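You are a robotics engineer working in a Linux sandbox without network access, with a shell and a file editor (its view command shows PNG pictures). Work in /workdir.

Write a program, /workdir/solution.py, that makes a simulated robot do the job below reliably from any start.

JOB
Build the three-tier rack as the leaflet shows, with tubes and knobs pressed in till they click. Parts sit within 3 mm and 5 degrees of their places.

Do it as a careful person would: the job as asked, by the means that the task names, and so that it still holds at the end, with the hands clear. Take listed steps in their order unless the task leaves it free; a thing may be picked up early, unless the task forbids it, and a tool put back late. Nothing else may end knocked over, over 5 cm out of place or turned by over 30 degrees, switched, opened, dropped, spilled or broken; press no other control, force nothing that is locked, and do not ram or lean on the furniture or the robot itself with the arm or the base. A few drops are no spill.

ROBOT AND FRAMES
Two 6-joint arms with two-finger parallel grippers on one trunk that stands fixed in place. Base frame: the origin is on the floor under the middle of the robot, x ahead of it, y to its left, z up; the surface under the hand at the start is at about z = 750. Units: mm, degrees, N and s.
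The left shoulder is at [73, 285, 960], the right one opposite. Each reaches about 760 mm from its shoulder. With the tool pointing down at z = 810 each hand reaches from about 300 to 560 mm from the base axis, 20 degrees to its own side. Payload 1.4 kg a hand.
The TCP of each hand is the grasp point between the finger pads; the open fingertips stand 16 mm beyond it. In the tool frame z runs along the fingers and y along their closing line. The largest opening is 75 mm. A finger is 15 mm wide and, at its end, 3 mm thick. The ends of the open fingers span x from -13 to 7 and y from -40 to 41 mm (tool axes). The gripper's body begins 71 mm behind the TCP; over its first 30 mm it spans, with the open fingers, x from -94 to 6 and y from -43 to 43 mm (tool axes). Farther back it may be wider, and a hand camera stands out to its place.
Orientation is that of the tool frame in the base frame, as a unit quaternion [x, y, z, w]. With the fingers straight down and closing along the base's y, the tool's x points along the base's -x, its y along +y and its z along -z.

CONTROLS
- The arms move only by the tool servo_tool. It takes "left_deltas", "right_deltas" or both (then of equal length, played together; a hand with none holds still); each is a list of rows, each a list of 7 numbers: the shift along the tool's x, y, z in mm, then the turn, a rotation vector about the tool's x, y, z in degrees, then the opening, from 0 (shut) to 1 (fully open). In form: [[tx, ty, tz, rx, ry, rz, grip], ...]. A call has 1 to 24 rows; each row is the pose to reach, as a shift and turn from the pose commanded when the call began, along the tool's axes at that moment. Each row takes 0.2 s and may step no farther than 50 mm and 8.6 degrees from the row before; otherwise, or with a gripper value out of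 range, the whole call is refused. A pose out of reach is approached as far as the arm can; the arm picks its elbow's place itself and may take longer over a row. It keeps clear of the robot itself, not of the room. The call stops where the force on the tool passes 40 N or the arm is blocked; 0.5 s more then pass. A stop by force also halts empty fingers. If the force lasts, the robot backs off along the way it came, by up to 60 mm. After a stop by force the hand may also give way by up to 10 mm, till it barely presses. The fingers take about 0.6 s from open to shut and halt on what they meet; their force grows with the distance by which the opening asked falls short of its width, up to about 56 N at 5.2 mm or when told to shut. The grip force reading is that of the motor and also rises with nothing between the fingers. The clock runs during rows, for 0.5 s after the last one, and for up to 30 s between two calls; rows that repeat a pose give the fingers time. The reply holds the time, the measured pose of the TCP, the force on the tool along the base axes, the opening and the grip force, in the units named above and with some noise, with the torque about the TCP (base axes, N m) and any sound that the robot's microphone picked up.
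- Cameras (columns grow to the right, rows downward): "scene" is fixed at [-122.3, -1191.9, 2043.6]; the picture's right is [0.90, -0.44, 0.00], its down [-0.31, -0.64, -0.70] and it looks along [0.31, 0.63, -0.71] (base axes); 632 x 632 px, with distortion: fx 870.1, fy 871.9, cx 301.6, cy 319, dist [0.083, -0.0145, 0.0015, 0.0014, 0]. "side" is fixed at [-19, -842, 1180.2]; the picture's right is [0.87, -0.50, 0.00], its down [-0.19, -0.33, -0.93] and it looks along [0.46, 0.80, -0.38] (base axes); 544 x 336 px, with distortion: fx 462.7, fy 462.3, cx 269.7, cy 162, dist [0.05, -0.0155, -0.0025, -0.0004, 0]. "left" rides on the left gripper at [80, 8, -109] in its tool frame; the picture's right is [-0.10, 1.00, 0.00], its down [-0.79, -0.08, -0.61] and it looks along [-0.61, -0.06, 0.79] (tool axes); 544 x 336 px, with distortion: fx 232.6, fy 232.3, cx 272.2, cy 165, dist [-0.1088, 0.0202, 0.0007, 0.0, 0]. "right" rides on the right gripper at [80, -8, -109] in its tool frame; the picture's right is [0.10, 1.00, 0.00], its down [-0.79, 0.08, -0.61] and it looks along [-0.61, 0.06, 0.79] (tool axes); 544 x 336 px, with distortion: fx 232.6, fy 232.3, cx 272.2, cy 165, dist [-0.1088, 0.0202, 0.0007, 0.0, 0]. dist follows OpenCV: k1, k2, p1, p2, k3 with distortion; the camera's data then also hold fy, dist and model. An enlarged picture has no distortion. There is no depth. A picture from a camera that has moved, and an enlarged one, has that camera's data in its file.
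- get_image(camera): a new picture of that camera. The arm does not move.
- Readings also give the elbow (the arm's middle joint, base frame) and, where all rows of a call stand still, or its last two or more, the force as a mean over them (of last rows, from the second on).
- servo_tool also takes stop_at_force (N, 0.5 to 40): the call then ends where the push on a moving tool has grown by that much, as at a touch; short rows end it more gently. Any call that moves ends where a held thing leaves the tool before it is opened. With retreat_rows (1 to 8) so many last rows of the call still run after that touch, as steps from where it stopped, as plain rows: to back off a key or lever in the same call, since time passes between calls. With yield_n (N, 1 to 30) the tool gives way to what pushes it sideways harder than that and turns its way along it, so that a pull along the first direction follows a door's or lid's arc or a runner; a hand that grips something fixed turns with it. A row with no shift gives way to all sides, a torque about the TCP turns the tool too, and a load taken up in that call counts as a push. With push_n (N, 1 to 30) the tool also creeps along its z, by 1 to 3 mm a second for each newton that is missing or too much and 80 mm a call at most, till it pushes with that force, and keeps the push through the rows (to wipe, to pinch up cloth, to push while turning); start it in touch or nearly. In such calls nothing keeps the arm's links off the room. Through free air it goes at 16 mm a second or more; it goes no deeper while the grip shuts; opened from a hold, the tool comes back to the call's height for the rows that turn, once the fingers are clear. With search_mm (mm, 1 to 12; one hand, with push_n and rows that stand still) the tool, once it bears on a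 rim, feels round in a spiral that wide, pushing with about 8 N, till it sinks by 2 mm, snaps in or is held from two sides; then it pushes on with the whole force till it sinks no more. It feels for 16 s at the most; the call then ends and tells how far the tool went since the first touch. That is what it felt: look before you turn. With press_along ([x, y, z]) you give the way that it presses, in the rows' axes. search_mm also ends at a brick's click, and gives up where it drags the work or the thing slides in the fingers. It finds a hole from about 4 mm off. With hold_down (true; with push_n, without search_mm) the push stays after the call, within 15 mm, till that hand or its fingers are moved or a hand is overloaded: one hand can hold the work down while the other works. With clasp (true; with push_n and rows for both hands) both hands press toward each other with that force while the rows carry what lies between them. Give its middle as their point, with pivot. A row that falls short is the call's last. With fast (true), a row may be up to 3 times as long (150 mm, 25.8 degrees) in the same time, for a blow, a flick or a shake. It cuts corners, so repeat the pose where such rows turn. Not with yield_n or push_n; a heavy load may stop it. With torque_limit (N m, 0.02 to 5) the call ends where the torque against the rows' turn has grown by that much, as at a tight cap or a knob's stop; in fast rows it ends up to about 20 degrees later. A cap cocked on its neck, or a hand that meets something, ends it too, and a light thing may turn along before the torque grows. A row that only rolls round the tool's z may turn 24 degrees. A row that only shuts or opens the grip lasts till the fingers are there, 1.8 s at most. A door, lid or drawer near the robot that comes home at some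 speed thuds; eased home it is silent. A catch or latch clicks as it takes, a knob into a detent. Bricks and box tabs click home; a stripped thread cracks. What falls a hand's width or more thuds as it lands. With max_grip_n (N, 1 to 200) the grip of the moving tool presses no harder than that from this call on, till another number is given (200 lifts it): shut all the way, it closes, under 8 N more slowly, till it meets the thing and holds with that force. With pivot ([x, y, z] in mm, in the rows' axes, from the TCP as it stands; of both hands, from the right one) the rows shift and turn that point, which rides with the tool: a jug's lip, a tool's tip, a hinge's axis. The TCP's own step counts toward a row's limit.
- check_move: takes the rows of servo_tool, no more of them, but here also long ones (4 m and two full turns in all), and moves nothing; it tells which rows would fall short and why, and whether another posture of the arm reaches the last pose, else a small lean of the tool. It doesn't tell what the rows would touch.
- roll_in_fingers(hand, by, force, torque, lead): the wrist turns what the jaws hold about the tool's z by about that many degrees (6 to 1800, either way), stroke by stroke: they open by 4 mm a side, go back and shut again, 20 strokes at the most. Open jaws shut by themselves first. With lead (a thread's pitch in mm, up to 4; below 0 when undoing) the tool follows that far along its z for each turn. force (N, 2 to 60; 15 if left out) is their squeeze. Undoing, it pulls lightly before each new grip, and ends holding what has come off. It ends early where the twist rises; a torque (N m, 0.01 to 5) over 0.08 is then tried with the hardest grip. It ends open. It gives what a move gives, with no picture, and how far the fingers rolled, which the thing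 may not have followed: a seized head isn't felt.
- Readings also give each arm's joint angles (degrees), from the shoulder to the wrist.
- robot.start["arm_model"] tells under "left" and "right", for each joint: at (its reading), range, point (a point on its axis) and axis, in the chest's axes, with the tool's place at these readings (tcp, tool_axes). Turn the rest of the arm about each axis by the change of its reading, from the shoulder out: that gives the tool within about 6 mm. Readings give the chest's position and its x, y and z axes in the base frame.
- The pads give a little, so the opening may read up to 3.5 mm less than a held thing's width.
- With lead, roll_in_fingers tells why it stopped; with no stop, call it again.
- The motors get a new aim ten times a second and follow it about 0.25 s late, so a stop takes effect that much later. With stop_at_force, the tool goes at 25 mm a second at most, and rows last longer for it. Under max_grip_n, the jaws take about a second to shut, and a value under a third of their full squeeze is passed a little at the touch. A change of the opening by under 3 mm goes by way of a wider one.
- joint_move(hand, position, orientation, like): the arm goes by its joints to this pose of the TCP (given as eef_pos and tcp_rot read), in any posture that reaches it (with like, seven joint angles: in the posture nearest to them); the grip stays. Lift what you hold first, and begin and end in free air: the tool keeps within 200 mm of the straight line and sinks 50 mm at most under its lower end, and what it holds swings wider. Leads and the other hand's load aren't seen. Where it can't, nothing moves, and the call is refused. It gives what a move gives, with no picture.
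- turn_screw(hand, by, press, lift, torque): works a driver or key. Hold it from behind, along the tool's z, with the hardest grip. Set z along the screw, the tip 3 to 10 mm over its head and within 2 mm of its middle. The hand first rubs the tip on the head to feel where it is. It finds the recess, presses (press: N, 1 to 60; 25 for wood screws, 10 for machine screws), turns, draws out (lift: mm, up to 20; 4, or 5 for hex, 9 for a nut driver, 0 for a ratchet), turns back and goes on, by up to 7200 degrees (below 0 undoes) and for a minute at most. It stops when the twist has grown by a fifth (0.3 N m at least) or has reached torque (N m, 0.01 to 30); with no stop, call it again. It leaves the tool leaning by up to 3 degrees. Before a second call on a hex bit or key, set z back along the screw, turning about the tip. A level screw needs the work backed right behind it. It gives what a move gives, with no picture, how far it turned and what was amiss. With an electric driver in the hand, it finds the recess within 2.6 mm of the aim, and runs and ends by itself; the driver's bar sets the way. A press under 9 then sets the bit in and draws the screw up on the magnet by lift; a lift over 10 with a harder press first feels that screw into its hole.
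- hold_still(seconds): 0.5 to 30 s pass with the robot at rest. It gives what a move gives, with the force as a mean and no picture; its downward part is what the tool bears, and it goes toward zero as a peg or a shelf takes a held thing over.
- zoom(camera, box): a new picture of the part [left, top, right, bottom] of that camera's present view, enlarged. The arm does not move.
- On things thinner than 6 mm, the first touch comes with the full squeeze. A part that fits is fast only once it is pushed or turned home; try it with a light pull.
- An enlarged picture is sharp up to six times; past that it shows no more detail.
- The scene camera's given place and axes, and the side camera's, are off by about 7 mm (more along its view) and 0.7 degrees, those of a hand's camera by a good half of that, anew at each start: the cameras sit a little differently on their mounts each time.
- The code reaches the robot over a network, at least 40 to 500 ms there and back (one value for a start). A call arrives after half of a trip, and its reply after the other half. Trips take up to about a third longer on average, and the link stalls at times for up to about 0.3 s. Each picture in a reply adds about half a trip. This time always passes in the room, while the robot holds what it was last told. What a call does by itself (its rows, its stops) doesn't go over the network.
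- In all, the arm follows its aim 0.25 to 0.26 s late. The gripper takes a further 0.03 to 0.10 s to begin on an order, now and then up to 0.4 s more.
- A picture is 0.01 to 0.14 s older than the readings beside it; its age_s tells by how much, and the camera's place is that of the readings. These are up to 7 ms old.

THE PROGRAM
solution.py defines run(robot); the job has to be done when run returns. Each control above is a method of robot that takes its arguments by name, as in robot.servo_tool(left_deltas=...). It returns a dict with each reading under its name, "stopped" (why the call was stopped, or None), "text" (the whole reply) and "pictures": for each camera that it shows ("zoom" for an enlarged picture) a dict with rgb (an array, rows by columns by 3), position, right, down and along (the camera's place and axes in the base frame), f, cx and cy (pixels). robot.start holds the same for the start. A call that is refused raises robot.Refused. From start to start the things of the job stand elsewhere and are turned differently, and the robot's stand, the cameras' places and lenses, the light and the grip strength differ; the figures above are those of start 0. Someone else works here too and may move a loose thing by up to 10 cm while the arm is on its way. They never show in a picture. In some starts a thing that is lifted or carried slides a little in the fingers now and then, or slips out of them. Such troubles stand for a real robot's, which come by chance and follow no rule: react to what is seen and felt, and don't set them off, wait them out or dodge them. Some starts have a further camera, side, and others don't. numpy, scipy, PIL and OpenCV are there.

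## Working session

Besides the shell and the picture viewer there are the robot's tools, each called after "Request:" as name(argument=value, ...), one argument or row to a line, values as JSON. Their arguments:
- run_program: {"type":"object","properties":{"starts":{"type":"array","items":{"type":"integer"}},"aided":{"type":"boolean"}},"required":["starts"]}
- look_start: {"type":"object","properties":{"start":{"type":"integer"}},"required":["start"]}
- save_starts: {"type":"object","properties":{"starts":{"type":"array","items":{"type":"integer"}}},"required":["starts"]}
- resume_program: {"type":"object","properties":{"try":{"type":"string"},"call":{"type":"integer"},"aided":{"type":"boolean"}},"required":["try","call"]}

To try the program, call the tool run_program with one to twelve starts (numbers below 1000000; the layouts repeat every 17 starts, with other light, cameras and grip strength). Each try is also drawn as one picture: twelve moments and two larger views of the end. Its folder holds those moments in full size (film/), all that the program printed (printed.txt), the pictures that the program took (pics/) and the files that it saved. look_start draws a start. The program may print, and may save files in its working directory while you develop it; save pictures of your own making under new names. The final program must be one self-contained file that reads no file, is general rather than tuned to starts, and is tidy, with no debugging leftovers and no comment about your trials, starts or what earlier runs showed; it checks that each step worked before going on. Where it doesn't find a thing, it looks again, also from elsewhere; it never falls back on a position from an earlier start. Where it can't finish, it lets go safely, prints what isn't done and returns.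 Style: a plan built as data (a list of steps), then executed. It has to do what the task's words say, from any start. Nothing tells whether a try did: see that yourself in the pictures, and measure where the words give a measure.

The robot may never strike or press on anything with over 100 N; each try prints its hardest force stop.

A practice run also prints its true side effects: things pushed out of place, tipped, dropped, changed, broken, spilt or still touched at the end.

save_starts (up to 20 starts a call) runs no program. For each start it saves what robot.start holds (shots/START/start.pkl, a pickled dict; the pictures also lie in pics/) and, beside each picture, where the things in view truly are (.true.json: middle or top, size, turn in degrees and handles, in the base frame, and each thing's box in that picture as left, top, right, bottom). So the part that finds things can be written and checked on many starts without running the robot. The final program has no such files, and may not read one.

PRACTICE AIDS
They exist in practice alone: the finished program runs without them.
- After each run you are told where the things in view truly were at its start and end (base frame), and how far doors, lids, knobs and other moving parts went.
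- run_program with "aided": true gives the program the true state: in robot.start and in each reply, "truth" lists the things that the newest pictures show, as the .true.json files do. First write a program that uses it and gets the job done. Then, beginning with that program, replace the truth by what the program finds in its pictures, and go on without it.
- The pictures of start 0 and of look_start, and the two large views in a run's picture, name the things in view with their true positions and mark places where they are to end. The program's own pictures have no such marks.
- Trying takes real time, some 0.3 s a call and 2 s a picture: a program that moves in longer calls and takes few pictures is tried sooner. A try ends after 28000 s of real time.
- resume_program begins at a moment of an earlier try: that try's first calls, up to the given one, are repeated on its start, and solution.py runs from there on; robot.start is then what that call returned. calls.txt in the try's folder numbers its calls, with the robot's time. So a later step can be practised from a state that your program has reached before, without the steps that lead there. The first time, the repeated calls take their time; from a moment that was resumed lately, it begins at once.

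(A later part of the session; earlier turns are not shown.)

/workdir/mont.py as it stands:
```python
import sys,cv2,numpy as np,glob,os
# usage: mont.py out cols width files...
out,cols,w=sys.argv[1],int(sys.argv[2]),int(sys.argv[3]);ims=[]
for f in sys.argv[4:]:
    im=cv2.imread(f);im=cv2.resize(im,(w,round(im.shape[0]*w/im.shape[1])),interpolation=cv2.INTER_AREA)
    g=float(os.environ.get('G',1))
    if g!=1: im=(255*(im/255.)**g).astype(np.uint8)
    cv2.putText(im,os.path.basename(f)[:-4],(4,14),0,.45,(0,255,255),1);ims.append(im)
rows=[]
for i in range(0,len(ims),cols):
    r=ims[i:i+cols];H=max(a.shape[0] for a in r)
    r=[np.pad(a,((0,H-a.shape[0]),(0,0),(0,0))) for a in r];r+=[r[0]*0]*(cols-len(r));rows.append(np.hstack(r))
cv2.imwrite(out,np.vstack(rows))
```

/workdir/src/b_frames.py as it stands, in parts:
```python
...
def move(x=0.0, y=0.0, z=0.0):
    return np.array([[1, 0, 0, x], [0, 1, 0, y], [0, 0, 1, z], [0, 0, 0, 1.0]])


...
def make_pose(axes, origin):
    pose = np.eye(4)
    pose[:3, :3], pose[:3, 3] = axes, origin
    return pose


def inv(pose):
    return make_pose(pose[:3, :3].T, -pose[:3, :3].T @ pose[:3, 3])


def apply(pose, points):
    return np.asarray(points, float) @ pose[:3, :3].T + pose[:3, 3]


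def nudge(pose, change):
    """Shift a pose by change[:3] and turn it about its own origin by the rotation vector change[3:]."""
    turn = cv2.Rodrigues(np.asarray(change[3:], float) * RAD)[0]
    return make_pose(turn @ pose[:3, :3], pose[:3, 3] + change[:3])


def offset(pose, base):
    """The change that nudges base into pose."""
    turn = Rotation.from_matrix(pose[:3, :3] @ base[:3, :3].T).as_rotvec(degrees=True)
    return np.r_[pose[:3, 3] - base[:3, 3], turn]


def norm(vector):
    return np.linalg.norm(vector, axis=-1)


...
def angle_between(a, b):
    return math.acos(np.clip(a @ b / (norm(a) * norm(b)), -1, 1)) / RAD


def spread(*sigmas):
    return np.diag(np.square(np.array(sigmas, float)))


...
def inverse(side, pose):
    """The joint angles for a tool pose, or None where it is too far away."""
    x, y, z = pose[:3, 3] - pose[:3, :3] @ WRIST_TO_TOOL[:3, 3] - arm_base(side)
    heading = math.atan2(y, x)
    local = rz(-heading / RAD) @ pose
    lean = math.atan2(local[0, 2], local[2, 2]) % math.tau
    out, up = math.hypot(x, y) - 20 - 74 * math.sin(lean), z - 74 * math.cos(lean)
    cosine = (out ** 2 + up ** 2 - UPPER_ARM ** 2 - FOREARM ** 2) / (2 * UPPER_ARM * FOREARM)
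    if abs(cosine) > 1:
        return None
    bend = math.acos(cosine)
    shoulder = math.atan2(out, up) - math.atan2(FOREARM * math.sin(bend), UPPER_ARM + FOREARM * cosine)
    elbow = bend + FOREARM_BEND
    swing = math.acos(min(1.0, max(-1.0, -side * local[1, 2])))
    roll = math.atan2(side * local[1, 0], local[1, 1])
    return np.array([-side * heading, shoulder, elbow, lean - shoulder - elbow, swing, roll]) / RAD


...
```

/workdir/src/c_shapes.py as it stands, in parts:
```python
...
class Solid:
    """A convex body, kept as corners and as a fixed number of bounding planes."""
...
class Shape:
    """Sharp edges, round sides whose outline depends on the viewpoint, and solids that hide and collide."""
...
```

View /workdir/v/a.png

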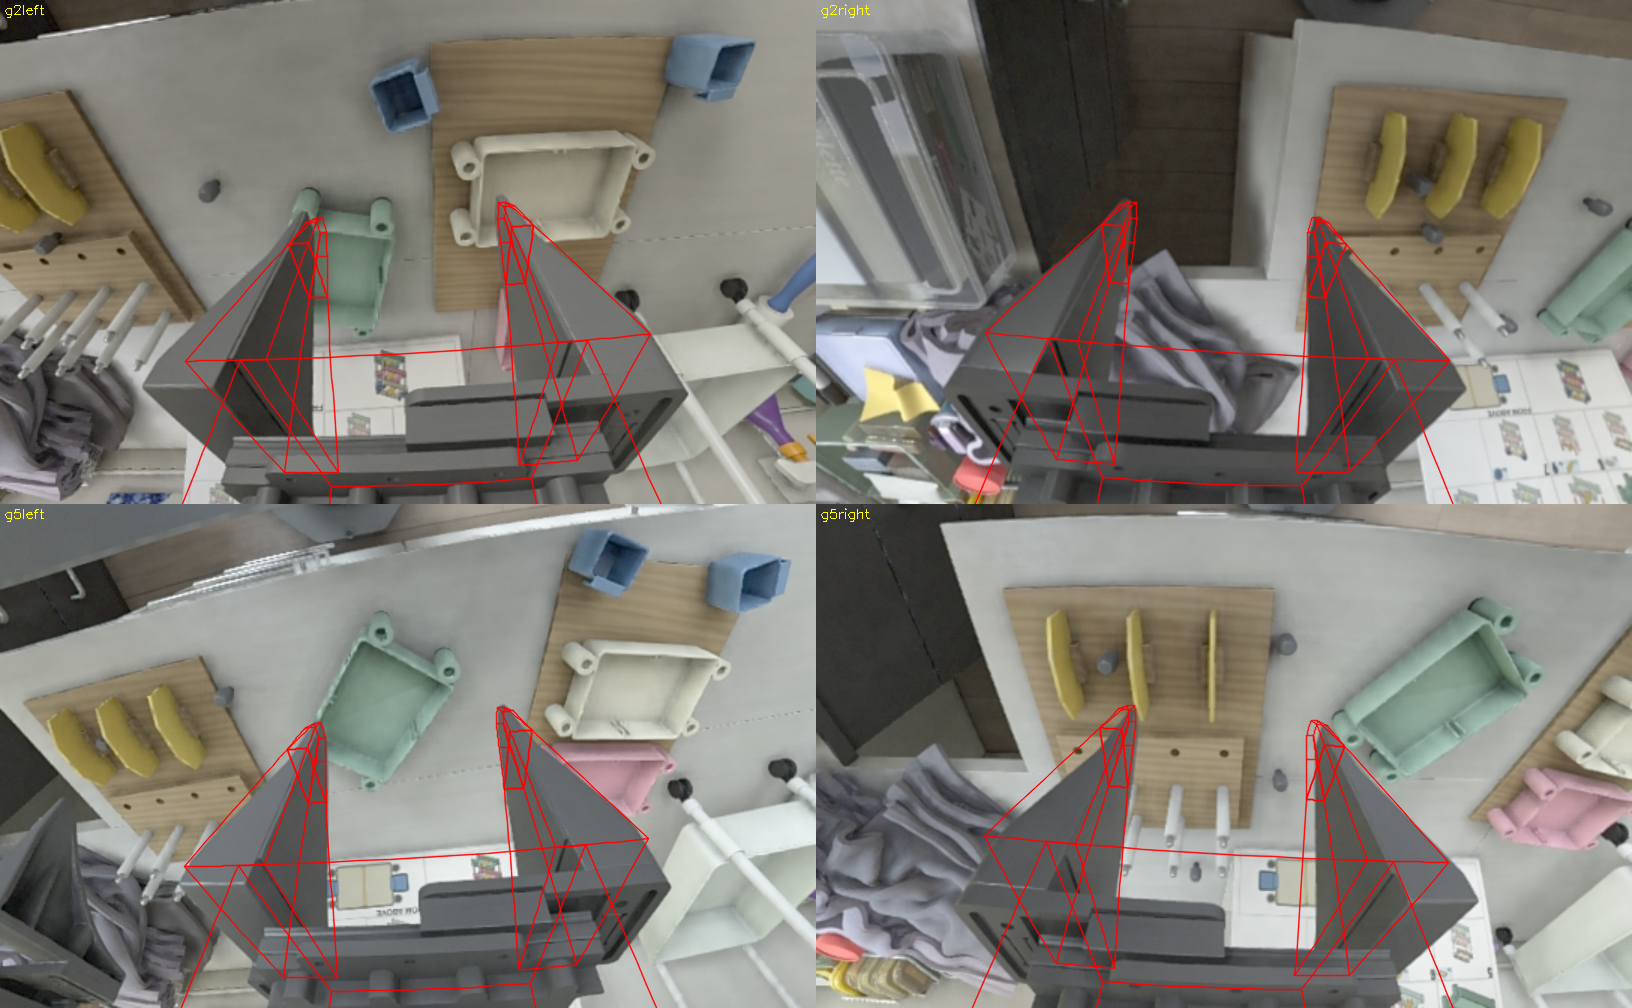

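View /workdir/v/b.png

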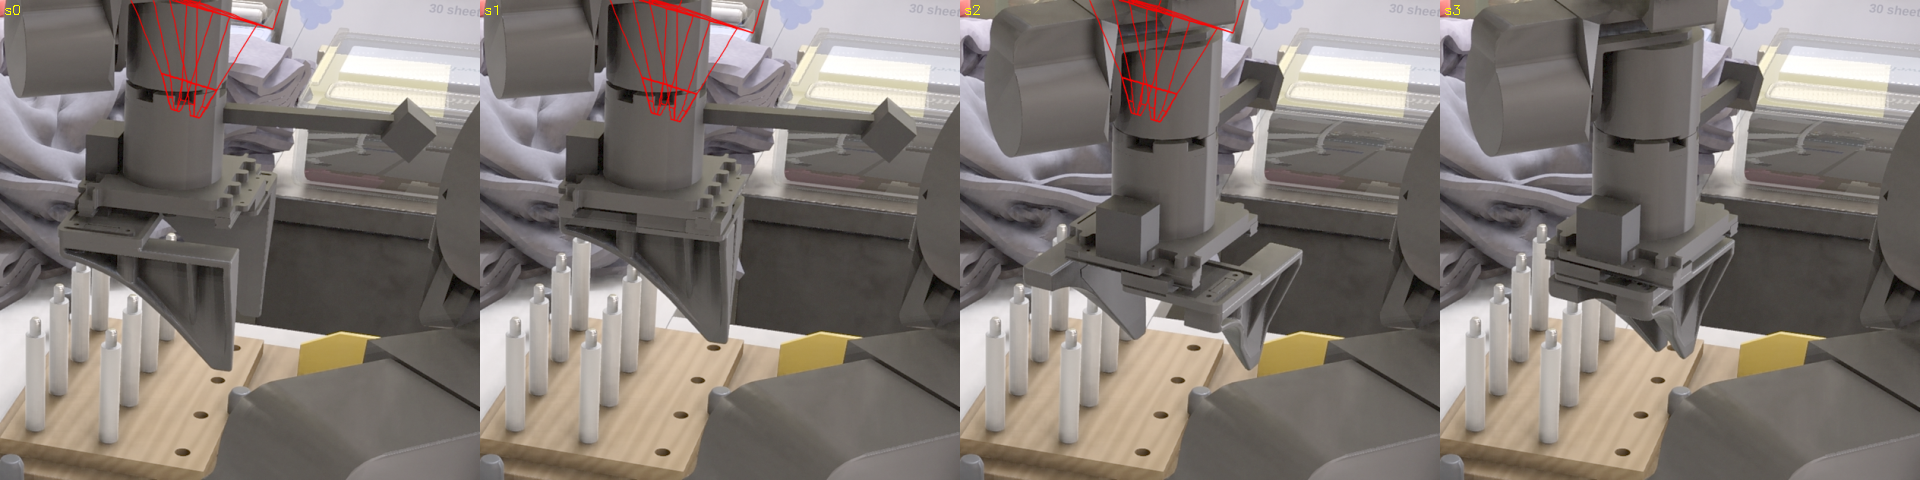

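```bash
cd /workdir && sed -i 's/math.atan2(side \* local\[1, 0\], local\[1, 1\])/math.atan2(-side * local[1, 0], local[1, 1])/' src/b_frames.py && cat > src/d_vision.py <<'EOF'
# ---------------------------------------------------------------- seeing

class Node:
    """A pose relative to a parent (None is the base frame), with its uncertainty.

    drift is the uncertainty added before each look, for what may have happened since the last one.
    """

    def __init__(self, pose, cov, drift=0.0, parent=None):
        self.pose, self.cov, self.drift, self.parent = pose, cov, drift, parent

    def world(self):
        return self.parent.world() @ self.pose if self.parent else self.pose

    def lineage(self):
        return [self] + (self.parent.lineage() if self.parent else [])


def sigmoid(x):
    return 0.5 + 0.5 * np.tanh(x / 2)


class Lens:
    def __init__(self, picture):
        self.size = np.array(picture["rgb"].shape[1::-1])
        self.focal = np.array([picture["f"], picture.get("fy", picture["f"])], np.float32)
        self.centre = np.array([picture["cx"], picture["cy"]], np.float32)
        self.distortion = picture.get("dist")

    def pixels(self, points):
        """Where points given in the camera's frame appear."""
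        xy = points[..., :2] / np.maximum(points[..., 2:], 1)
        if self.distortion is not None:
            k1, k2, p1, p2 = (float(k) for k in self.distortion[:4])
            x, y = xy[..., 0], xy[..., 1]
            r2 = np.minimum(x * x + y * y, 3)
            gain = 1 + r2 * (k1 + k2 * r2) + 2 * (p1 * y + p2 * x)
            xy = np.stack([x * gain + p2 * r2, y * gain + p1 * r2], -1)
        return xy * self.focal + self.centre

    def covers(self, pixels, border=3):
        return ((pixels > border) & (pixels < self.size - 1 - border)).all(-1)


class View:
    """A picture with the hand that took it, the camera's place on that hand and the grippers in sight."""

    def __init__(self, picture, hand, mount, grippers=(), cast=None):
        self.lens, self.hand, self.mount, self.grippers = Lens(picture), hand, mount, list(grippers)
        self.image = cv2.GaussianBlur(picture["rgb"].astype(np.float32), (0, 0), 0.7)
        self.light = self.image.mean(2)
        self.ambient = cv2.GaussianBlur(self.light, (0, 0), 6) + 20
        logs = np.log(self.image + 6)
        tint = logs[..., ::2] - logs[..., 1:2]
        self.cast = self.commonest_tint(tint) if cast is None else cast
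        self.tint = tint - self.cast
        grey = self.light[(norm(self.tint) < 0.1) & (self.light > 0.3 * np.percentile(self.light, 98))]
        self.grey = np.percentile(grey if len(grey) > 500 else self.light, 65)
        self.contours = None

    def commonest_tint(self, tint):
        """The colour cast: most of the bright and pale pixels belong to the grey table."""
        pale = tint[::3, ::3][self.light[::3, ::3] > np.median(self.light)]
        counts, a, b = np.histogram2d(*pale.T, bins=40, range=[(-0.3, 0.3)] * 2)
        i, j = np.unravel_index(cv2.GaussianBlur(counts, (0, 0), 2).argmax(), counts.shape)
        return np.array([a[i:i + 2].mean(), b[j:j + 2].mean()], np.float32)

    def pose(self):
        return self.hand.pose @ self.mount

    def project(self, points):
        return self.lens.pixels(apply(inv(self.pose()), points))

    def likeness(self, colour):
        """For each pixel, from 0 to 1, how much it looks like this colour."""
        match = sigmoid(6 * (1 - norm((self.tint - np.float32(colour.tint)) / np.float32(colour.leeway))))
        shade = self.light / self.grey
        return match * sigmoid((shade - colour.shade[0]) / 0.05) * sigmoid((colour.shade[1] - shade) / 0.05)

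    def slopes(self, pixels, normals, reach):
        """Edge contrast along each normal, in whole pixels from -reach to reach."""
        steps = np.arange(-reach - 0.5, reach + 1, dtype=np.float32)[None, :, None]
        line = (pixels[:, None] + steps * normals[:, None]).astype(np.float32)
        across = (normals[:, None, ::-1] * [1.2, -1.2]).astype(np.float32)
        colours = sum(sample(self.image, line + k * across) for k in (-1, 0, 1)) / 3
        change = np.diff(colours, axis=1)
        shade = change.mean(2)
        tint = change - shade[..., None]
        return np.sqrt(shade ** 2 + 3 * (tint ** 2).sum(2)) / sample(self.ambient, line[:, 1:])

    def contour_maps(self):
        """For eight directions, how near each pixel is to an edge with that normal."""
        if self.contours is None:
            dx, dy = (cv2.Sobel(self.image, -1, *order) / (8 * self.ambient[..., None]) for order in ((1, 0), (0, 1)))
            slopes = []
            for k in range(8):
                change = dx * math.cos(k * math.pi / 8) + dy * math.sin(k * math.pi / 8)
                shade = change.mean(2)
                slopes.append(np.sqrt(shade ** 2 + 3 * ((change - shade[..., None]) ** 2).sum(2)))
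            knee = max(0.025, 3 * float(np.median(slopes[0])))
            clean = [np.maximum(slopes[k] - 1.3 * slopes[k - 4], 0) for k in range(8)]
            self.contours = np.array([cv2.GaussianBlur(cv2.dilate(s / (s + knee), np.ones((3, 3))), (0, 0), 1)
                                      for s in clean])
        return self.contours

    def clear_of_grippers(self):
        mask = np.ones(self.light.shape, np.uint8)
        for solid, pose in self.grippers:
            corners = apply(inv(self.pose()) @ pose, solid.corners)
            outline = np.linspace(corners[:, None], corners[None], 5).reshape(-1, 3)
            outline = outline[outline[:, 2] > 0.45 * norm(outline)]
            if len(outline) > 2:
                cv2.fillConvexPoly(mask, cv2.convexHull(self.lens.pixels(outline).astype(np.int32)), 0)
        return cv2.erode(mask, np.ones((5, 5))).astype(np.float32)


def sample(image, pixels):
    return cv2.remap(image, pixels[..., 0], pixels[..., 1], cv2.INTER_LINEAR, borderMode=cv2.BORDER_REPLICATE)


def planes_of(solids):
    """The bounding planes, in the base frame, of solids given as (solid, pose)."""
    return np.array([solid.planes @ inv(pose) for solid, pose in solids], np.float32).reshape(-1, Solid.PLANES, 4)


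def hidden(points, eye, solids, slack=0.35):
    """Which points have one of the solids between them and the eye."""
    result = np.zeros(len(points), bool)
    rays = eye - points
    for solid, pose in solids:
        towards = apply(pose, solid.middle) - points
        share = np.clip((towards * rays).sum(1) / (rays * rays).sum(1), 0, 1)
        near = np.flatnonzero((norm(towards - share[:, None] * rays) < solid.radius + 1) & ~result)
        if len(near):
            planes = solid.planes @ inv(pose)
            height = points[near] @ planes[:, :3].T + planes[:, 3] + slack
            rate = rays[near] @ planes[:, :3].T + 1e-9
            cut = -height / rate
            result[near] = np.where(rate > 0, cut, 1).min(1) > np.where(rate < 0, cut, 0).max(1)
    return result


def solids_of(parts):
    return [(solid, pose) for part in parts for pose in [part.world()] for solid in part.shape.solids]


class Trace:
    """The edges of one part in one view: where they should be, and the contrast around them."""

    def __init__(self, view, part, others):
        self.view, self.part = view, part
        pose, eye = part.world(), view.pose()[:3, 3]
        points, tangents = part.shape.edges(apply(inv(pose), eye))
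        world = apply(pose, points)
        keep = np.flatnonzero(view.lens.covers(view.project(world)) & (world[:, 2] > part.sunk_to))
        keep = keep[~hidden(world[keep], eye, solids_of([part]))]
        keep = keep[~hidden(world[keep], eye, others)]
        keep = keep[~hidden(world[keep], eye, view.grippers, -1.0)]
        self.points, self.tangents = points[keep], tangents[keep]

    def linearise(self, nodes):
        """Find the pixels, the normals and how far the edges move along them as each node is nudged."""
        view, pose = self.view, self.part.world()
        world = apply(pose, self.points)
        self.pixels = view.project(world)
        motion = np.stack([view.project(world + 0.1 * axis) - self.pixels for axis in np.eye(3)], 1) / 0.1
        run = np.einsum("ni,nij->nj", self.tangents @ pose[:3, :3].T, motion)
        self.normals = run[:, ::-1] * [-1, 1] / (norm(run)[:, None] + 1e-9)
        pull = np.einsum("nij,nj->ni", motion, self.normals)
        self.scale = float(np.median(norm(pull)))
        self.rows = np.zeros((len(world), 6 * len(nodes)))
        for node, sign in [(node, 1) for node in self.part.lineage()] + [(view.hand, -1)]:
            axes = node.parent.world()[:3, :3] if node.parent else np.eye(3)
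            turn = np.cross(world - node.world()[:3, 3], pull) * RAD
            at = 6 * nodes.index(node)
            self.rows[:, at:at + 6] += sign * np.hstack([pull @ axes, turn @ axes])

    def measure(self, reach):
        self.reach = reach
        slope = self.view.slopes(self.pixels, self.normals, reach)
        knee = max(0.012, 2.5 * float(np.percentile(slope, 35)))
        before, here, after = slope[:, :-2], slope[:, 1:-1], slope[:, 2:]
        peak = (here >= before) & (here > after)
        self.strength = np.where(peak, here ** 2 / (here ** 2 + knee ** 2), 0)
        self.pull = np.where(peak, self.strength * here ** 0.25, 0)
        self.places = np.arange(1 - reach, reach) + 0.5 * (before - after) / np.where(peak, before - 2 * here + after, -1e9)

    def match(self, expected, window):
        """The most likely edge near the expected place of each point: (place, strength)."""
        best = (self.pull * np.exp(-0.5 * ((self.places - expected[:, None]) / window) ** 2)).argmax(1)
        rows = np.arange(len(best))
        return self.places[rows, best], self.strength[rows, best]

    def window(self, mm):
        return max(mm * self.scale, 0.6 + 0.5 * mm)


def best_shift(traces, sigma, rank):
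    """The shift of the whole outline that puts most of it on edges (or the runner-up, by rank)."""
    reach = traces[0].reach
    every = max(1, sum(len(t.points) for t in traces) // 160)
    normals = np.vstack([t.normals[::every] for t in traces]).astype(np.float32)
    blur = max(1.0, 0.7 * traces[0].scale)
    strength = cv2.GaussianBlur(np.vstack([t.strength[::every] for t in traces]), (int(3 * blur) * 2 + 1, 1), blur)
    steps = np.arange(2 - reach, reach - 1, max(1.0, 0.5 * blur), dtype=np.float32)
    shifts = np.stack(np.meshgrid(steps, steps), -1).reshape(-1, 2)
    shifts = shifts[norm(shifts) < reach - 2]
    columns = np.rint(shifts @ normals.T).astype(int) + reach - 1
    score = strength[np.arange(len(normals)), columns].mean(1) * (1 - 0.03 * (norm(shifts) / sigma) ** 2)
    for _ in range(rank):
        score[norm(shifts - shifts[score.argmax()]) < 4 * blur] = -np.inf
    return shifts[score.argmax()]


class Fit:
    """Moves parts, what carries them and the cameras' hands till the outlines lie on the pictures' edges."""
    PASSES = ((3.0, 2.2), (2.2, 1.5, 1.0), (1.0, 0.7, 0.5))

    def __init__(self, views, parts, scenery=(), rank=0):
        self.views, self.parts, self.scenery = views, parts, [*parts, *(p for p in scenery if p not in parts)]
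        self.nodes = list(dict.fromkeys([n for p in parts for n in p.lineage()] + [v.hand for v in views]))
        self.before = [(node.pose, node.cov) for node in self.nodes]
        self.prior = np.zeros((6 * len(self.nodes),) * 2)
        for i, node in enumerate(self.nodes):
            self.prior[6 * i:6 * i + 6, 6 * i:6 * i + 6] = node.cov + node.drift
        self.information = np.linalg.inv(self.prior)
        self.posterior = self.prior
        self.trace()
        self.search(rank)
        for number, windows in enumerate(self.PASSES):
            if number:
                self.trace()
            self.refine(windows)
        self.judge()

    def trace(self):
        traces = [Trace(view, part, solids_of(p for p in self.scenery if p is not part))
                  for view in self.views for part in self.parts]
        self.traces = [trace for trace in traces if len(trace.points) >= 8]
        for trace in self.traces:
            trace.linearise(self.nodes)

    def moved(self):
        return np.concatenate([offset(node.pose, pose) for node, (pose, _) in zip(self.nodes, self.before)])

    def solve(self, findings, moved):
        """One least-squares step for findings given as (trace, places, weights)."""
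        hessian, gradient = self.information.copy(), -self.information @ moved
        for trace, places, weights in findings:
            weighted = trace.rows.T * (weights * min(1, 50 / len(places)) / max(0.5, 0.35 * trace.scale) ** 2)
            hessian += weighted @ trace.rows
            gradient += weighted @ places
        self.posterior = np.linalg.inv(hessian)
        return self.posterior @ gradient

    def take(self, step):
        for node, change in zip(self.nodes, step.reshape(-1, 6)):
            node.pose = nudge(node.pose, change)

    def search(self, rank):
        """Slide each rigid group of outlines over its picture, as far as its uncertainty allows."""
        groups, findings = {}, []
        for trace in self.traces:
            groups.setdefault((trace.view, trace.part.lineage()[-1]), []).append(trace)
        for traces in groups.values():
            sigma = max(np.percentile(np.sqrt(((t.rows @ self.prior) * t.rows).sum(1)), 80) for t in traces)
            for trace in traces:
                trace.measure(int(np.clip(3 * sigma, 4, 80)) + 2)
            shift = best_shift(traces, sigma, rank)
            findings += [(t, t.normals @ shift, np.full(len(t.points), 0.03)) for t in traces]
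        self.take(self.solve(findings, self.moved()))
        for trace in self.traces:
            trace.linearise(self.nodes)

    def refine(self, windows):
        moved = self.moved()
        step = np.zeros(len(moved))
        for trace in self.traces:
            trace.measure(int(2.5 * trace.window(windows[0])) + 3)
        for mm in np.repeat(windows, 2):
            findings = []
            for trace in self.traces:
                expected, window = trace.rows @ step, trace.window(mm)
                places, strength = trace.match(expected, window)
                findings.append((trace, places, strength / (1 + ((places - expected) / window) ** 2 / 2) ** 2))
            step = self.solve(findings, moved)
        self.take(step)
        self.step = step

    def judge(self):
        """Give each part the share of its outline that was found, in the view where that is least."""
        self.quality = dict.fromkeys(self.parts, 0.0)
        self.shares = {}
        for trace in self.traces:
            expected, window = trace.rows @ self.step, trace.window(0.6)
            places, strength = trace.match(expected, window / 2)
            self.shares[trace.view, trace.part] = (float((strength * (np.abs(places - expected) < window)).sum()), len(places))
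        for part in self.parts:
            found = [share for (_, p), share in self.shares.items() if p is part]
            self.quality[part] = sum(f for f, _ in found) / (4 + sum(n for _, n in found))
        for i, node in enumerate(self.nodes):
            node.cov = self.posterior[6 * i:6 * i + 6, 6 * i:6 * i + 6]

    def undo(self):
        for node, (pose, cov) in zip(self.nodes, self.before):
            node.pose, node.cov = pose, cov


def colour_share(view, part):
    """How much of the part's area in the picture has the part's colour."""
    points = apply(part.world(), part.shape.inside)
    pixels = view.project(points)
    seen = view.lens.covers(pixels) & (points[:, 2] > part.sunk_to) & ~hidden(points, view.pose()[:3, 3], view.grippers, -1)
    if seen.sum() < 4:
        return 0.0
    return float(sample(view.likeness(part.kind.colour), pixels[seen][None].astype(np.float32)).mean())


def sightings(view, kind, postures, places, count):
    """The best matches (score, pose) for a kind of part, tried in each posture at each place (x, y, z)."""
    shape, camera = kind.shape, view.pose()
    clear = view.clear_of_grippers()
    colour, contours = view.likeness(kind.colour) * clear, view.contour_maps()
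    to_camera = camera[:3, :3].astype(np.float32)

    def spots(places, points):
        local = ((places - camera[:3, 3]) @ to_camera).astype(np.float32)[:, None] + (points @ to_camera).astype(np.float32)
        pixels = view.lens.pixels(local)
        x, y = np.clip(np.rint(pixels), 0, view.lens.size - 1).astype(int).transpose(2, 0, 1)
        return y, x, clear[y, x] * view.lens.covers(pixels)

    def colour_score(places, posture):
        y, x, seen = spots(places, apply(posture, shape.inside))
        return (colour[y, x] * seen).sum(1) / np.maximum(seen.sum(1), 0.7 * len(shape.inside))

    places = places[spots(places, apply(postures[0], shape.middle)[None])[2][:, 0] > 0]
    likely = np.max([colour_score(places, p) for p in postures[::max(1, len(postures) // 3)]], 0)
    order = np.argsort(-likely)[:kind.shortlist]
    places = places[order[likely[order] > 0.25]]
    scores = np.zeros((len(places), len(postures)))
    tiles = np.unique(places[:, :2] // 120, axis=0, return_inverse=True)[1]
    for tile, (k, posture) in itertools.product(np.unique(tiles), enumerate(postures)):
        here = places[tiles == tile]
        pose = move(*here.mean(0)) @ posture
        points, tangents = shape.edges(apply(inv(pose), camera[:3, 3]))
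        points, tangents = (a[::max(1, len(a) // 200)] for a in (points, tangents))
        keep = ~hidden(apply(pose, points), camera[:3, 3], [(solid, pose) for solid in shape.solids])
        points, tangents = points[keep], tangents[keep]
        run = view.project(apply(pose, points + tangents)) - view.project(apply(pose, points))
        bins = np.rint(np.arctan2(run[:, 0], -run[:, 1]) * 8 / math.pi).astype(int) % 8
        y, x, seen = spots(here, apply(posture, points))
        edges = (contours[bins, y, x] * seen).sum(1) / np.maximum(seen.sum(1), 0.7 * len(points))
        scores[tiles == tile, k] = edges * np.sqrt(colour_score(here, posture))
    found = []
    while len(found) < count and len(places) and scores.max() > 0.1:
        i, k = np.unravel_index(scores.argmax(), scores.shape)
        found.append((scores[i, k], move(*places[i]) @ postures[k]))
        close = norm(places - places[i]) < max(16, 0.3 * shape.radius)
        alike = [angle_between(p[:3, 0], postures[k][:3, 0]) < 25 for p in postures]
        scores[np.ix_(close, alike)] = 0
    return found


EOF
python3 - <<'EOF'
import pickle,cv2,numpy as np
ims=[]
d=pickle.load(open('/workdir/runs/005_start13/data.pkl','rb'))['pics'];e=pickle.load(open('/workdir/runs/008_start13/data.pkl','rb'))['pics']
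for k,p in(('a',e['open30']),('b',e['shut5']),('c',d['hz3']),('d',d['hz0'])):
    cv2.imwrite(f'/workdir/v/t/f{k}.png',p['rgb'][:,:,::-1]);print({a:b for a,b in p.items() if a in('f','cx','cy')},p['rgb'].shape)
EOF
G=0.5 python3 mont.py v/a.png 2 816 v/t/f?.png
```

```text
{'f': 605.8, 'cx': 272.4, 'cy': 174.6} (333, 544, 3)
{'f': 605.8, 'cx': 272.4, 'cy': 174.6} (333, 544, 3)
{'f': 605.8, 'cx': 272.4, 'cy': 174.6} (333, 544, 3)
{'f': 605.8, 'cx': 272.4, 'cy': 174.6} (333, 544, 3)
```

View /workdir/v/a.png

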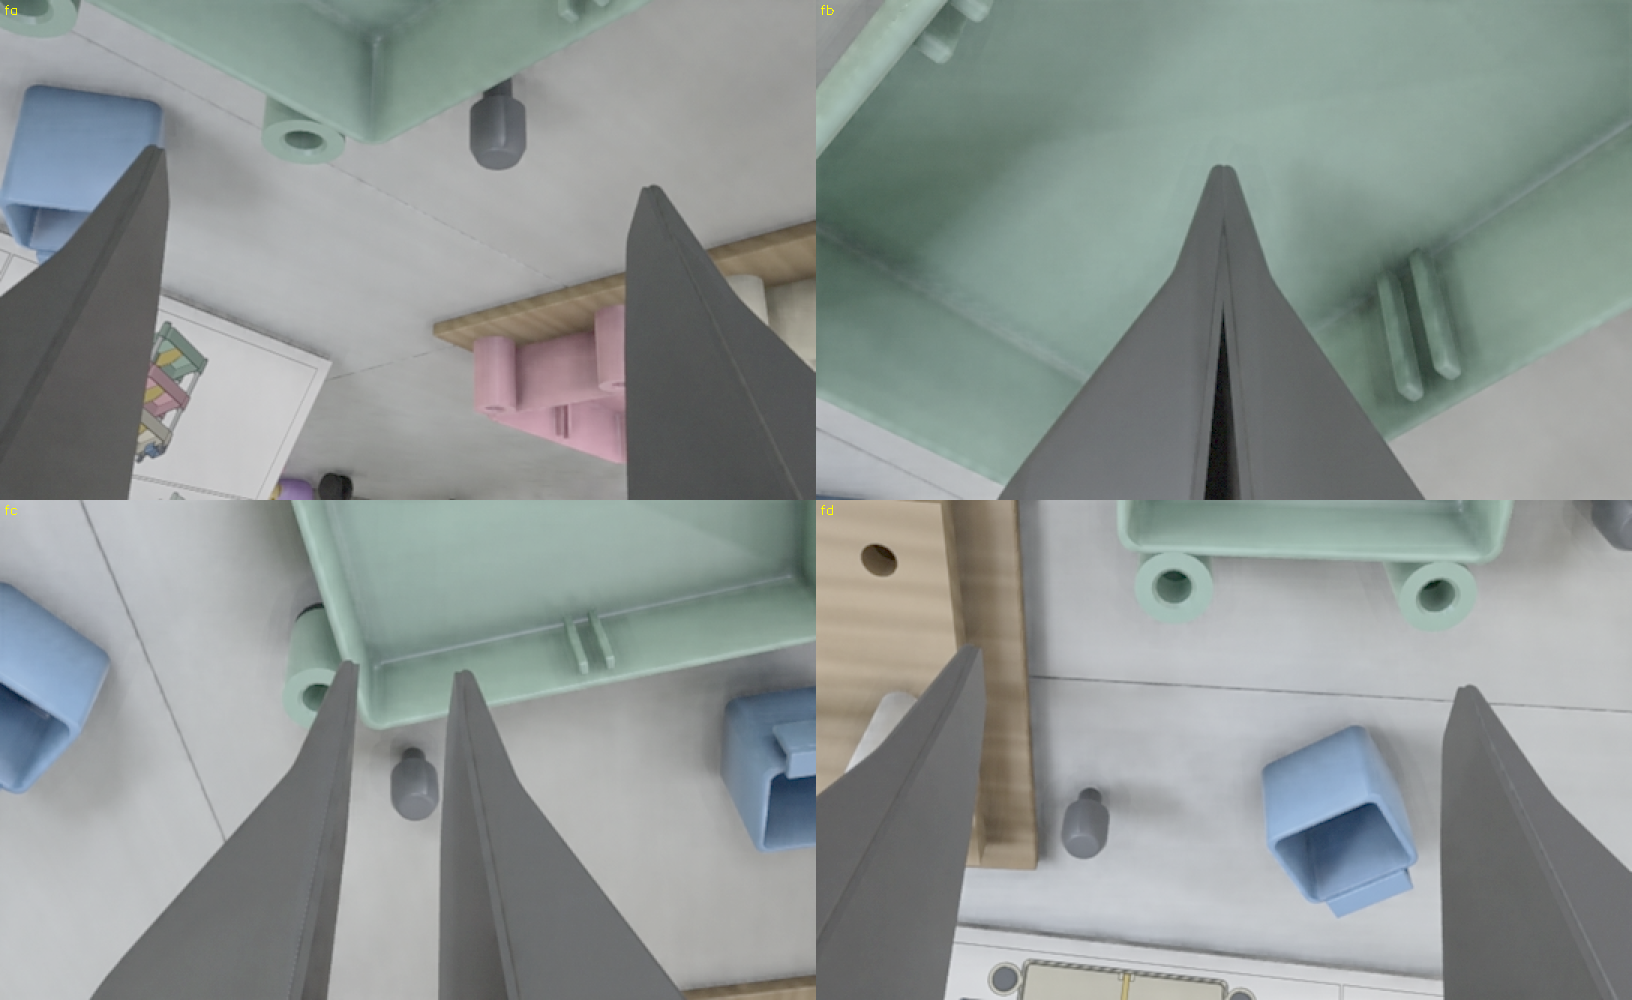

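```bash
cd /workdir && cat > t1.py <<'EOF'
exec(''.join(open(f'src/{n}.py').read() for n in('a_head','b_frames','c_shapes','d_vision')))
import pickle
np.set_printoptions(precision=2,suppress=True,linewidth=160)
def campose(p):
    U,_,V=np.linalg.svd(np.array([p['right'],p['down'],p['along']]).T);return make_pose(U@V,p['position'])
def mount(st,h): return inv(make_pose(Rotation.from_quat(st[h+'_tcp_rot']).as_matrix(),st[h+'_eef_pos']))@campose(st['pictures'][h])
S=[pickle.load(open(f'shots/{s}/start.pkl','rb')) for s in range(17)]
for h in('left','right'):
    M=np.array([mount(st,h) for st in S]);print(h,M.mean(0)[:3].round(4).tolist(),M.std(0)[:3,3])
d=pickle.load(open('runs/005_start13/data.pkl','rb'))['pics'];e=pickle.load(open('runs/008_start13/data.pkl','rb'))['pics']
obs=[(e['open30'],75),(e['open5'],75),(e['shut5'],0),(e['shut30'],0),(d['hz3'],15),(d['hz0'],75),(d['hz1'],0),(d['hz2'],75),(d['h0'],75),(d['h2'],75),(d['h3'],15),(d['h1'],0)]
M=mount(S[13],'right')
# apex x z y_out, kink x z t, base x z t, inner corner x z, inner far x z y
P=np.array([6.9,9.7,2.2, 8.8,-19.6,6, 9,-55,22, -8,10, -40,-22,0.5, 0,0,0,0])
def model(P,op):
    pts=[];tan=[];tag=[]
    for s in(1,-1):
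        for k,(a,b,n) in enumerate((((P[0],0.2,P[1]),(P[0],P[2],P[1]),2),((P[0],P[2],P[1]),(P[3],P[5],P[4]),12),((P[3],P[5],P[4]),(P[6],P[8],P[7]),16),((P[0],0,P[1]),(P[9],0,P[10]),6),((P[9],0,P[10]),(P[11],P[13],P[12]),12))):
            a,b=(np.array([v[0],s*(v[1]+op/2),v[2]]) for v in(a,b));t=np.linspace(.15,.85,n)
            pts+=list(a+np.outer(t,b-a));tan+=[(b-a)/norm(b-a)]*n;tag+=[k]*n
    return np.array(pts),np.array(tan),np.array(tag)
V=[View(p,Node(np.eye(4),0),M) for p,_ in obs]
def px(v,P,op):
    v.mount=nudge(M,np.r_[0,P[14],0,P[15:18]]);return v.project(model(P,op)[0])
P0=P.copy()
for L in(10,8,6,4,3,2,2,1.5):
    J=[];r=[];w=[];tg=[]
    for v,(_,op) in zip(V,obs):
        uv=px(v,P,op);X,T,tag=model(P,op);run=v.project(X+.1*T)-uv;n=run[:,::-1]*[-1,1]/norm(run)[:,None]
        t=Trace.__new__(Trace);t.view,t.pixels,t.normals=v,uv,n;t.measure(int(2.5*L)+3);pl,st=t.match(np.zeros(len(uv)),L)
        ok=v.lens.covers(uv)&((tag<3)|(op>10))
        J.append(np.array([((px(v,P+np.eye(len(P))[i]*.01,op)-uv)*n).sum(1)/.01 for i in range(len(P))]).T[ok]);r.append(pl[ok]);w.append((st/(1+(pl/L)**2)**2)[ok]);tg.append(tag[ok])
    J,r,w,tg=np.vstack(J),*map(np.concatenate,(r,w,tg));pr=np.diag([.02]*15+[2]*3)
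    P=P+np.linalg.solve(J.T@(J*w[:,None])+pr,J.T@(w*r)+pr@(P0-P))
print(P,[np.median(abs(r[tg==k])).round(2) for k in range(5)])
class Pt(Node): sunk_to=-1e9
sh=Shape(2);sh.points,sh.tangents,_=model(P,75);out=[]
for s,st in enumerate(S):
    for h in('left','right'):
        hand=Node(np.eye(4),np.eye(6)*1e-6);p=Pt(np.eye(4),spread(4,4,4,.5,.5,.5),0,hand);p.shape=sh
        f=Fit([View(st['pictures'][h],hand,mount(st,h))],[p]);out.append(np.r_[offset(p.pose,np.eye(4)),f.quality[p]])
out=np.array(out);print(out[[0,1,2,3,4,5,26,27]]);print(out[::2].mean(0),out[1::2].mean(0),out.std(0),out[:,6].min())
EOF
python3 t1.py
```

```text
left [[-0.0971, -0.787, -0.6093, 80.246], [0.9953, -0.0764, -0.0599, 7.7004], [0.0006, -0.6123, 0.7907, -109.3954]] [0.66 0.6  0.14]
right [[0.0977, -0.7871, -0.609, 80.2616], [0.9952, 0.0775, 0.0595, -7.8293], [0.0003, -0.6119, 0.7909, -109.7453]] [0.49 0.35 0.21]
[  6.18  10.16   1.96   7.37 -18.2    6.21   7.66 -55.2   21.53  -7.28  13.01 -36.77 -24.54   0.75   2.36   0.18  -0.03   0.34] [np.float64(0.19), np.float64(0.39), np.float64(0.17), np.float64(0.36), np.float64(0.24)]
[[ 3.33 -3.    2.82  0.08  0.06  0.31  0.88]
 [-1.32 -1.92  2.65  0.09  0.08  0.05  0.91]
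 [ 2.9   1.37 -2.78  0.05  0.19  0.2   0.95]
 [ 4.98 -2.15 -4.34 -0.18  0.57  0.08  0.85]
 [ 7.04 -3.   -2.62  0.33  0.12  0.18  0.92]
 [ 3.37 -1.57 -0.99 -0.33  0.23  0.15  0.89]
 [ 5.52  5.92 -2.43 -0.13  0.03  0.09  0.93]
 [ 0.23 -1.65 -0.22 -0.04  0.19 -0.15  0.91]]
[1.69 0.46 1.49 0.16 0.12 0.11 0.91] [ 0.27 -0.79  2.69 -0.11  0.25  0.    0.86] [3.3  2.36 4.02 0.24 0.22 0.14 0.05] 0.7547776794433594
```

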